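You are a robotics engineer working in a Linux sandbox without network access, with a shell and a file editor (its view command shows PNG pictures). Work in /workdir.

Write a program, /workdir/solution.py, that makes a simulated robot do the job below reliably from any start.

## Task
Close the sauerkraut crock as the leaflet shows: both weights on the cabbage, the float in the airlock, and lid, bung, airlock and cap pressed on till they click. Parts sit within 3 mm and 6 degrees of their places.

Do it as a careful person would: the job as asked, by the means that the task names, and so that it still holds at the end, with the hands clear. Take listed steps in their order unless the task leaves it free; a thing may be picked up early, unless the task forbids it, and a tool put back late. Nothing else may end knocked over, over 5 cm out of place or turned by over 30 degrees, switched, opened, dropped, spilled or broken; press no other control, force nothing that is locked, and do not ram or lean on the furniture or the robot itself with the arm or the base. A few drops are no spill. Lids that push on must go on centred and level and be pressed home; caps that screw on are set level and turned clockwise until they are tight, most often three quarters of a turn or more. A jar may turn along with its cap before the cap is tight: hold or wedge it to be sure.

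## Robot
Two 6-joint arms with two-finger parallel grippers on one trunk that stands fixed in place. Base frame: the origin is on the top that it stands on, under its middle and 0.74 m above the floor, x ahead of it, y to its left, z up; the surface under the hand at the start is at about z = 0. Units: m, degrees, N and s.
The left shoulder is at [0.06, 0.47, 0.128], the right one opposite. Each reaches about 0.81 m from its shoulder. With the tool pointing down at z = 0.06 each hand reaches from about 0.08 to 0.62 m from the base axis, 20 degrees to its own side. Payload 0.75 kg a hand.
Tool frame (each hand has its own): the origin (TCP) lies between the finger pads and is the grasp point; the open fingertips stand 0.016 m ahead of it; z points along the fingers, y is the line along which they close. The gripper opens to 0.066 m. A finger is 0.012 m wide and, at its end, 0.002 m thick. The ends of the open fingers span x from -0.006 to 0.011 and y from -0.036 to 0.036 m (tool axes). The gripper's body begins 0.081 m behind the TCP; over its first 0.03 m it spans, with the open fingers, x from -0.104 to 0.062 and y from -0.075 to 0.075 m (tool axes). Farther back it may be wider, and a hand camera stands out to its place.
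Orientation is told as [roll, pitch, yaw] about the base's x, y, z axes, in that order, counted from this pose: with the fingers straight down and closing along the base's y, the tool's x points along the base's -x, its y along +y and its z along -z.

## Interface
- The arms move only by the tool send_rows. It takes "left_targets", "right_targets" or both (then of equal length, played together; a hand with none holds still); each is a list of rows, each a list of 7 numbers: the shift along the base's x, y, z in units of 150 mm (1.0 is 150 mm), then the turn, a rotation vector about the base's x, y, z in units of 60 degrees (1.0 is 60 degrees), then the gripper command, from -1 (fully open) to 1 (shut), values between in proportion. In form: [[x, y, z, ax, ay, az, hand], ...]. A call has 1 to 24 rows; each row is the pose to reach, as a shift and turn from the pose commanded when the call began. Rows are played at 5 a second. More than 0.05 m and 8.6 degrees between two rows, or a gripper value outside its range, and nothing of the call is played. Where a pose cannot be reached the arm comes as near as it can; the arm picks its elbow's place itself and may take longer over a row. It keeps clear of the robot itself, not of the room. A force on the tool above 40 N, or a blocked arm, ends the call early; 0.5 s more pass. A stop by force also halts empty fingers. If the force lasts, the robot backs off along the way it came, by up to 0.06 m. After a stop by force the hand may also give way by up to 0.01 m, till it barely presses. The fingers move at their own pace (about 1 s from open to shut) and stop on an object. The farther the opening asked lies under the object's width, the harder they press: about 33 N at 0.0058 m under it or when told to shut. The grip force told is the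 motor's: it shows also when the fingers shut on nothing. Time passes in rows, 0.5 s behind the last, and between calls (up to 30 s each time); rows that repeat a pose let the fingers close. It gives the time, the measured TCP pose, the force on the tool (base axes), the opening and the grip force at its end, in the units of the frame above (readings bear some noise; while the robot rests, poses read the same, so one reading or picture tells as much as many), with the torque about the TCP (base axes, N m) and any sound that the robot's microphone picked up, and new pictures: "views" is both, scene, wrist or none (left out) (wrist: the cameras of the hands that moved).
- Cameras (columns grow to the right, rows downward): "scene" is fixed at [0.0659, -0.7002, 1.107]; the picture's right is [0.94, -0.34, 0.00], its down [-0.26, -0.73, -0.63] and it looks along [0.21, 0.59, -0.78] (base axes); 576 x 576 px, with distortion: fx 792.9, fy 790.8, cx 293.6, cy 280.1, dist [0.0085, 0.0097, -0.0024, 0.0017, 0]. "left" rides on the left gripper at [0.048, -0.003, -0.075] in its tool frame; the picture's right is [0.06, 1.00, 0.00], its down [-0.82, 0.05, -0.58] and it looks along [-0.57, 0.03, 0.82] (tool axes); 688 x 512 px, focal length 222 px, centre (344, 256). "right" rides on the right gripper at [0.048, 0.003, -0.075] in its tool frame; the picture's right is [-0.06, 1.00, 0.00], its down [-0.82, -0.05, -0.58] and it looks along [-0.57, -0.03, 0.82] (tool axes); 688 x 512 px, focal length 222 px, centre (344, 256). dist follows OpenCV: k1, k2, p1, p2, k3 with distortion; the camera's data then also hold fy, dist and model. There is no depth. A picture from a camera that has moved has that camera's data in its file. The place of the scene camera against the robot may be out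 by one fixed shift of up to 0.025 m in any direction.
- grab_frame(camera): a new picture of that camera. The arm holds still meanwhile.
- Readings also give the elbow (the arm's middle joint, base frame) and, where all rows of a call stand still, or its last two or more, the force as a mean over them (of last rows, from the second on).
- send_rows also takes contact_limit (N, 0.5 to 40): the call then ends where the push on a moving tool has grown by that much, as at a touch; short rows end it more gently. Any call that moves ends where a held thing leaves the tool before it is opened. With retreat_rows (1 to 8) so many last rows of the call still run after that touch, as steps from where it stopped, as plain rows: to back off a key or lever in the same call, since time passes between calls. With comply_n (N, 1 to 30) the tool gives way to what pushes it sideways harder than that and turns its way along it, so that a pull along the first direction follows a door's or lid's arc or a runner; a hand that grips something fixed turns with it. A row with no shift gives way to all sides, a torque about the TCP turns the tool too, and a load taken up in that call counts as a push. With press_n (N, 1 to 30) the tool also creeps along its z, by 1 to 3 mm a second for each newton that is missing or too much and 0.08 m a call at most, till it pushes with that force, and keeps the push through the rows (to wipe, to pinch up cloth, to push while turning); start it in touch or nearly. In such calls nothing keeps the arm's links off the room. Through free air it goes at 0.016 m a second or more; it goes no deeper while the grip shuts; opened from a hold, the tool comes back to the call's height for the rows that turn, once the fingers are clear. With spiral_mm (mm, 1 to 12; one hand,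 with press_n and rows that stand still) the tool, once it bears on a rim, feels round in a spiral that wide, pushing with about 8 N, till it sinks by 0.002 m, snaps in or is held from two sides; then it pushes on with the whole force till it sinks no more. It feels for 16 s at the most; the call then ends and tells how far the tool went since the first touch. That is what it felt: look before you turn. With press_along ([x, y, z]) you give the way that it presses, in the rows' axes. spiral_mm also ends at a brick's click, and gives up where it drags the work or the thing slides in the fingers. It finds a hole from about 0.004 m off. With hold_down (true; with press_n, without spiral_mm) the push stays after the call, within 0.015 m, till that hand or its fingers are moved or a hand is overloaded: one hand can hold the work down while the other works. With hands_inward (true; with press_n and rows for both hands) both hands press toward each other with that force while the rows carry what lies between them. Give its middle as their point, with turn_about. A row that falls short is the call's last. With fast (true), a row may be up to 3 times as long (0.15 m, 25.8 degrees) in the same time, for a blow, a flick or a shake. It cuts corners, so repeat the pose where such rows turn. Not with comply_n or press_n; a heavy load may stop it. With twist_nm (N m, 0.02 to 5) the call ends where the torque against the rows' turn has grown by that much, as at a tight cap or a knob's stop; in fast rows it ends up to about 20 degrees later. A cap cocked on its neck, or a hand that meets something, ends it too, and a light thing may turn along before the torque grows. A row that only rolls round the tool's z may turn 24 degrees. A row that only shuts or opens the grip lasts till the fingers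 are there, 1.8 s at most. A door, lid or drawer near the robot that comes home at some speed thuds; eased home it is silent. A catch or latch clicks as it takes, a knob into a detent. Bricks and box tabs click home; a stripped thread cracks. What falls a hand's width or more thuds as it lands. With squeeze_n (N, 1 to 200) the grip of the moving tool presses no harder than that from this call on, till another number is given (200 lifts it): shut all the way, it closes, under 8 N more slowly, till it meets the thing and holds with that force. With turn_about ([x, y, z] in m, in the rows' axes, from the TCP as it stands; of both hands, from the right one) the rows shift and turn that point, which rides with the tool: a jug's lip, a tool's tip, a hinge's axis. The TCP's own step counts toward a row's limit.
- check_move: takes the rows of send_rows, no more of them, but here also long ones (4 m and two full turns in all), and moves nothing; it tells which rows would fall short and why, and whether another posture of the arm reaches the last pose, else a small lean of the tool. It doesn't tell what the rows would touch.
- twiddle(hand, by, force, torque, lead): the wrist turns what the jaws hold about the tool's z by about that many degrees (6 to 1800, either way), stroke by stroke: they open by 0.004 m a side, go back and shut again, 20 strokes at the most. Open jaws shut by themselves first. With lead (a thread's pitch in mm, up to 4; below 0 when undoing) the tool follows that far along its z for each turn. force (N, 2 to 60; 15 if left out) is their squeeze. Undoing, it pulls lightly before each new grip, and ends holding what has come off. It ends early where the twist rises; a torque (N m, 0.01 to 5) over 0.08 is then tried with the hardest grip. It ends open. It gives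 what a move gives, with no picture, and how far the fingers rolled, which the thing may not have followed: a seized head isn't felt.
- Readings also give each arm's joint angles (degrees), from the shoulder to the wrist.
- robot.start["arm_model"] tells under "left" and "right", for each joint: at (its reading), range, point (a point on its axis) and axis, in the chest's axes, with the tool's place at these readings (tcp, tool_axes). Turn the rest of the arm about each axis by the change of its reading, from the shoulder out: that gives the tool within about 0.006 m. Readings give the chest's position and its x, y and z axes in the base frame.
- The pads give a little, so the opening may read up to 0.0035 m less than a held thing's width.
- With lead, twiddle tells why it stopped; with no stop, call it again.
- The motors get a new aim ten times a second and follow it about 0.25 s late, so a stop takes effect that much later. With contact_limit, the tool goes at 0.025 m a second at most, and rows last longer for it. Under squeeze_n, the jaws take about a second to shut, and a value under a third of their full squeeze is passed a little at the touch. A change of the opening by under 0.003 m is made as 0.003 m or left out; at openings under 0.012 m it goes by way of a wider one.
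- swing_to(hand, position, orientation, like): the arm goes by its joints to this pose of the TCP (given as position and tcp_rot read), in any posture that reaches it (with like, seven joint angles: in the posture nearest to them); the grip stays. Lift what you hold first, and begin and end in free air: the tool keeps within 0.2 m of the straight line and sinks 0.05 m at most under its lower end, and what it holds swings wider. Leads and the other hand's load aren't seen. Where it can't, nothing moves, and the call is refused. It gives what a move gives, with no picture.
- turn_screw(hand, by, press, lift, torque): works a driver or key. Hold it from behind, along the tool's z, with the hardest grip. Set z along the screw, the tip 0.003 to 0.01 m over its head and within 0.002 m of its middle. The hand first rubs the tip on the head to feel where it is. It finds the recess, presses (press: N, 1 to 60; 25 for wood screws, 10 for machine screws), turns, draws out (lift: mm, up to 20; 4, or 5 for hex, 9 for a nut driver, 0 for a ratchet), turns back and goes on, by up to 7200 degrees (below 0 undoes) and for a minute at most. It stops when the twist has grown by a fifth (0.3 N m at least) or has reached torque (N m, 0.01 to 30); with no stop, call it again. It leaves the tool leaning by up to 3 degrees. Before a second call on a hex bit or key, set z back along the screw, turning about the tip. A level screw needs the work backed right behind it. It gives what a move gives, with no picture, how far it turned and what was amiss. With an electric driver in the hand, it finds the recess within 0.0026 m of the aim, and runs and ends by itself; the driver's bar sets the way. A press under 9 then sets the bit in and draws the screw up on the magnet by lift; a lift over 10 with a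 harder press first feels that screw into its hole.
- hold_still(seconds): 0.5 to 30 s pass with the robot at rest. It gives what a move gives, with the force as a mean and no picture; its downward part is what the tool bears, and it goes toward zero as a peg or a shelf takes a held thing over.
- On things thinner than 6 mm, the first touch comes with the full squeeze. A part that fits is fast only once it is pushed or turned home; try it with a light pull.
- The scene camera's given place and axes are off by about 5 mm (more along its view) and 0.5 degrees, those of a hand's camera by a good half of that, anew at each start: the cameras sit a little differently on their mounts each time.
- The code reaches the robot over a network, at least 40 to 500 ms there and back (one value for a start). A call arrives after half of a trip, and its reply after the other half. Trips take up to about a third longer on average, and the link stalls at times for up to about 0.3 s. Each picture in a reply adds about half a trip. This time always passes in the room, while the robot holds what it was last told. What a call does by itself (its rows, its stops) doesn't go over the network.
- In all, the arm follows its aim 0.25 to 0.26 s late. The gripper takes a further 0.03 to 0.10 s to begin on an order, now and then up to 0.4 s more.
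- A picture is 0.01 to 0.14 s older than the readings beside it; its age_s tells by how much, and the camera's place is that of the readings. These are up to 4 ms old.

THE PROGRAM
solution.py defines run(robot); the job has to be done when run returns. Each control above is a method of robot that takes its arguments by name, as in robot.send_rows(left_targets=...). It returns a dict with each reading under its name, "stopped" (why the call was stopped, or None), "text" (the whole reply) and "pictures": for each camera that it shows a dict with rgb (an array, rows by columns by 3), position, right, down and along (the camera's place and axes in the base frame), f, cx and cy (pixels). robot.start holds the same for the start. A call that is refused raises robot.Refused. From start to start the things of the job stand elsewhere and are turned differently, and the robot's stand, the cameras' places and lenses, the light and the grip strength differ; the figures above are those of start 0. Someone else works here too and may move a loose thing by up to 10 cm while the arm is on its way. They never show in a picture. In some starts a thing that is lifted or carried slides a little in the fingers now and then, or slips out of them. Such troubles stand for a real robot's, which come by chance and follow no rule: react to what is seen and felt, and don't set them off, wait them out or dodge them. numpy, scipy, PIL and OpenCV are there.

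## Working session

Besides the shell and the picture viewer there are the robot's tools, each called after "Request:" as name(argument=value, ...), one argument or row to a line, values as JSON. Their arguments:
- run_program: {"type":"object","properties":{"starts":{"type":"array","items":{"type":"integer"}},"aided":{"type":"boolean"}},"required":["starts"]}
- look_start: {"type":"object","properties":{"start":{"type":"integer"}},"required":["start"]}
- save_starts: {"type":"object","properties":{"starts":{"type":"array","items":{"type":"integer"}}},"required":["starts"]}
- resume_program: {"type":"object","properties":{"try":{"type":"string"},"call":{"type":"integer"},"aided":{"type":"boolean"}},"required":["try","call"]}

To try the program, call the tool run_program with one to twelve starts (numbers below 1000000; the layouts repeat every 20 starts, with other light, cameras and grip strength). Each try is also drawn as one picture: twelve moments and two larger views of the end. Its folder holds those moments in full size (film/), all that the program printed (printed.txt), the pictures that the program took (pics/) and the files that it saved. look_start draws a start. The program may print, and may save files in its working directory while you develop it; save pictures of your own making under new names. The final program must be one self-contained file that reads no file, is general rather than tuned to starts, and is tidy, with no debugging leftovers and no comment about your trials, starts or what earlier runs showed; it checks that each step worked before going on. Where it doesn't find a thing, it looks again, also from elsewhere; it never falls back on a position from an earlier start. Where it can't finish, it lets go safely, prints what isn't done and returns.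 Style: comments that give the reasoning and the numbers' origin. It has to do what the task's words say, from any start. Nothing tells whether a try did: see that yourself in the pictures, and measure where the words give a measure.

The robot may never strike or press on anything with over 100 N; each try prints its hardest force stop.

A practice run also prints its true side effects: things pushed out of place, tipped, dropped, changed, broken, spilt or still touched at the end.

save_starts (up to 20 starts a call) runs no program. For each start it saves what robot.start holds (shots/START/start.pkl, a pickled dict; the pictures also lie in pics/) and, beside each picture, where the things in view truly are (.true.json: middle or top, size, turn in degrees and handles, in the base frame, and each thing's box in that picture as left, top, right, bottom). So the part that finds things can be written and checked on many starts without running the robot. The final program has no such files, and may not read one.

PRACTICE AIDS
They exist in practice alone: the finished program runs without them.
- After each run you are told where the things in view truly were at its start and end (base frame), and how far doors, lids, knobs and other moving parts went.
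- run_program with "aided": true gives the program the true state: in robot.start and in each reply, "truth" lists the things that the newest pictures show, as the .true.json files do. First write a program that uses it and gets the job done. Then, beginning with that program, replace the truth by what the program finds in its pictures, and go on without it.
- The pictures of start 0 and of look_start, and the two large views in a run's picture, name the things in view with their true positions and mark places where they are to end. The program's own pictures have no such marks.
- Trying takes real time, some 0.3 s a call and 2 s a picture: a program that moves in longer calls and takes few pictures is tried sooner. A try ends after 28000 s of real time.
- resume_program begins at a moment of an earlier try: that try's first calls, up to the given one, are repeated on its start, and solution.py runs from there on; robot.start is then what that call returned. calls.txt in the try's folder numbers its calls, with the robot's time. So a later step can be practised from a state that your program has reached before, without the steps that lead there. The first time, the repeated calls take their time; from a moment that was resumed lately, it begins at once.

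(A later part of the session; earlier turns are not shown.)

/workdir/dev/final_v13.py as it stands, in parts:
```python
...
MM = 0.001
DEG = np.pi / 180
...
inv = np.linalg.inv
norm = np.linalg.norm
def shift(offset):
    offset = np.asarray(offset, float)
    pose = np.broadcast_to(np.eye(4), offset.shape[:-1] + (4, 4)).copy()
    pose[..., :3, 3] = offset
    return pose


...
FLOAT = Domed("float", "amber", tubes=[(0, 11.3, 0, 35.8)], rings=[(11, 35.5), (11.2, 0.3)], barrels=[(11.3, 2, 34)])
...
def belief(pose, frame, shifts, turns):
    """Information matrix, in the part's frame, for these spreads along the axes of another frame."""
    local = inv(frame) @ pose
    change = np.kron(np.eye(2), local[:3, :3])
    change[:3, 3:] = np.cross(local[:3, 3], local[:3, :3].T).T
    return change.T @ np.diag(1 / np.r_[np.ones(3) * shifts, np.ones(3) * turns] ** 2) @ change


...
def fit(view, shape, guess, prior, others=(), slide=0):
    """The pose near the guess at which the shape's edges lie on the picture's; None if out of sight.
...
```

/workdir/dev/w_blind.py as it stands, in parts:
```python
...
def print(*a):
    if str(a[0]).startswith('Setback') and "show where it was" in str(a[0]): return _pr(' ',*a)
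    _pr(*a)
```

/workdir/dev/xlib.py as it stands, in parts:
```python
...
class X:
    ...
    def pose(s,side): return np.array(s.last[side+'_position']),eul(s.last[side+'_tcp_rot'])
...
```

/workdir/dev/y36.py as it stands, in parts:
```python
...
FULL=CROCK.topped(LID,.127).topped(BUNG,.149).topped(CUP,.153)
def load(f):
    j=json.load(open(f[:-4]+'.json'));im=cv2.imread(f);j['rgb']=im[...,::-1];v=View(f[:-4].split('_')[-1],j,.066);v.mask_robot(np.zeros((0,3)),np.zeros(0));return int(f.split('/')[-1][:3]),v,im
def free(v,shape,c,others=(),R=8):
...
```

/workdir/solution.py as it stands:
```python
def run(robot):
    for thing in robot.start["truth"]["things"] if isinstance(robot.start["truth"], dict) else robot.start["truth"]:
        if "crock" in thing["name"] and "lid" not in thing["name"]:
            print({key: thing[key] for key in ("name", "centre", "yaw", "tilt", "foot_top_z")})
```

```bash
cd /workdir; cp dev/final_v13.py solution.py; cmp solution.py runs/075_start749/solution.py && echo "solution.py = the file tried in 740-749"
python - <<'EOF'
import glob,ast,numpy as np
for d in sorted(glob.glob('/workdir/runs/07[6-9]_*')+glob.glob('/workdir/runs/08[0-7]_*'),key=lambda d:d[-3:]):
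    t=[ast.literal_eval(l) for l in open(d+'/printed.txt') if l.startswith('{')]
    c=np.array(t[0]['centre'][:2]);w=t[1:]
    rel=(w[1]['yaw']-w[0]['yaw'])%360-180
    out=[]
    for j,x in enumerate(w):
        a=np.radians(w[0]['yaw']+rel/2+180*j)
        out.append(np.linalg.norm((np.array(x['centre'][:2])-c)*1e3-31.65*np.array([-np.sin(a),np.cos(a)])))
    print(d[-3:],'off mm',np.round(out,1),'facing error',rel,'tilt',[x['tilt'] for x in w],'foot',[x['foot_top_z'][0] for x in w])
EOF
cd dev; cat > y37.py <<'EOF'
from y36 import *
s=748;c=(0.383,0.287)
for f in sorted(glob.glob(f'/workdir/runs/075_start{s}/pics/*.png')):
    if 'scene' in f or int(f.split('/')[-1][:3])<425: continue
    n,v,im=load(f)
    if norm(v.read_tool[:2,3]-c)>.06: continue
    k=free(v,FULL,c)
    if not k: continue
    g=k.pose@shift(Z*.189);r=fit(v,FLOAT,g,belief(g,g,(3*MM,3*MM,.2*MM),.3*DEG),[(FULL,k.pose)],5)
    if r: print(n,round(k.support,2),round(r.support,2),np.round((inv(k.pose)@r.pose)[:2,3]*1e3,1))
EOF
timeout 300 python y37.py; cd ..; awk '$NF=="grab_frame"{printf "%s ",$1}' runs/075_start748/calls.txt; echo; ls runs/075_start748/pics | grep png | tail -22 | tr '\n' ' '
```

```text
solution.py = the file tried in 740-749
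737 off mm [1.2 0.3] facing error 0.0 tilt [0, 0] foot [0.098, 0.098]
739 off mm [1.5 1.2] facing error 0.0 tilt [0, 0] foot [0.098, 0.098]
740 off mm [0.6 0.4] facing error 0.0 tilt [0, 0] foot [0.098, 0.098]
741 off mm [0.6 0.4] facing error -1.0 tilt [0, 0] foot [0.098, 0.098]
742 off mm [1.2 0.3] facing error 0.0 tilt [0, 0] foot [0.098, 0.098]
743 off mm [0.8 0.8] facing error -1.0 tilt [0, 0] foot [0.098, 0.098]
744 off mm [0.8 0.4] facing error -1.0 tilt [0, 0] foot [0.098, 0.098]
745 off mm [1.  1.3] facing error 0.0 tilt [0, 0] foot [0.098, 0.098]
746 off mm [2.4 1.7] facing error 0.0 tilt [0, 0] foot [0.098, 0.098]
747 off mm [0.9 0.6] facing error 0.0 tilt [0, 0] foot [0.098, 0.098]
748 off mm [0.4 0.6] facing error 0.0 tilt [0, 0] foot [0.098, 0.098]
749 off mm [0.7 1.3] facing error 0.0 tilt [0, 0] foot [0.098, 0.098]
436 0.93 0.94 [ 0.9 -0.8]
484 0.79 0.41 [ 1.3 -1. ]
491 0.73 0.16 [-1.   0.5]
509 0.73 0.06 [-1.8 -1.8]
4 7 10 12 15 17 19 22 25 27 30 32 35 37 44 46 55 57 59 62 64 67 70 73 75 78 80 83 85 91 100 102 104 108 110 118 120 123 129 146 150 152 158 160 164 169 183 187 189 197 199 202 204 210 226 230 232 239 241 244 250 269 275 277 285 287 293 302 307 309 315 317 321 327 349 353 355 361 363 366 372 389 393 395 401 403 406 415 421 423 430 432 435 442 459 
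372_left.png 394_left.png 399_left.png 401_left.png 407_left.png 409_left.png 412_left.png 419_left.png 436_left.png 441_right.png 443_right.png 449_right.png 451_right.png 454_right.png 463_right.png 470_left.png 472_left.png 479_left.png 481_left.png 484_left.png 491_left.png 509_left.png 
```

View /workdir/runs/075_start748/film.png

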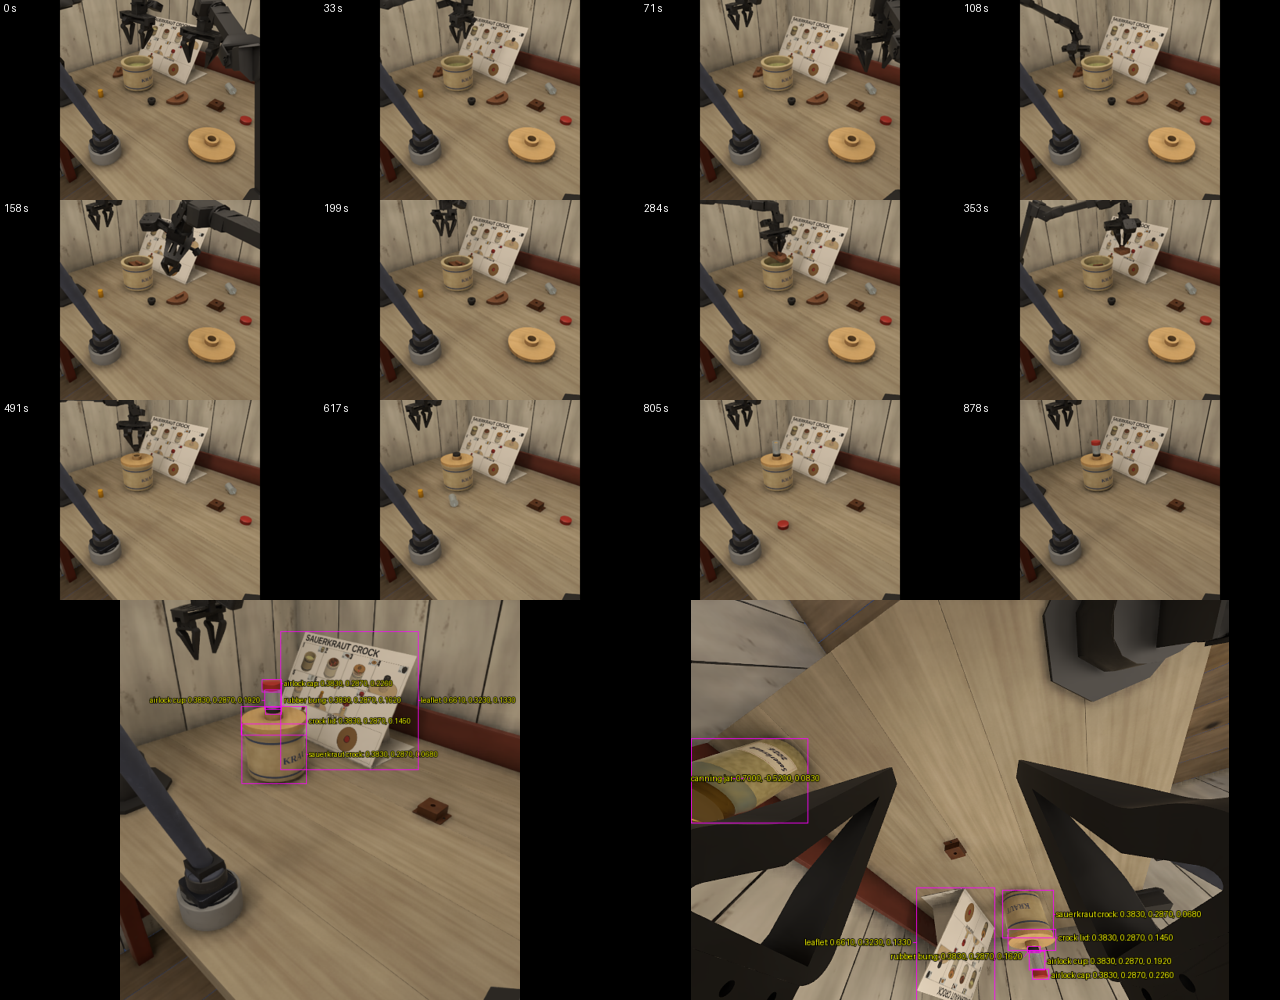

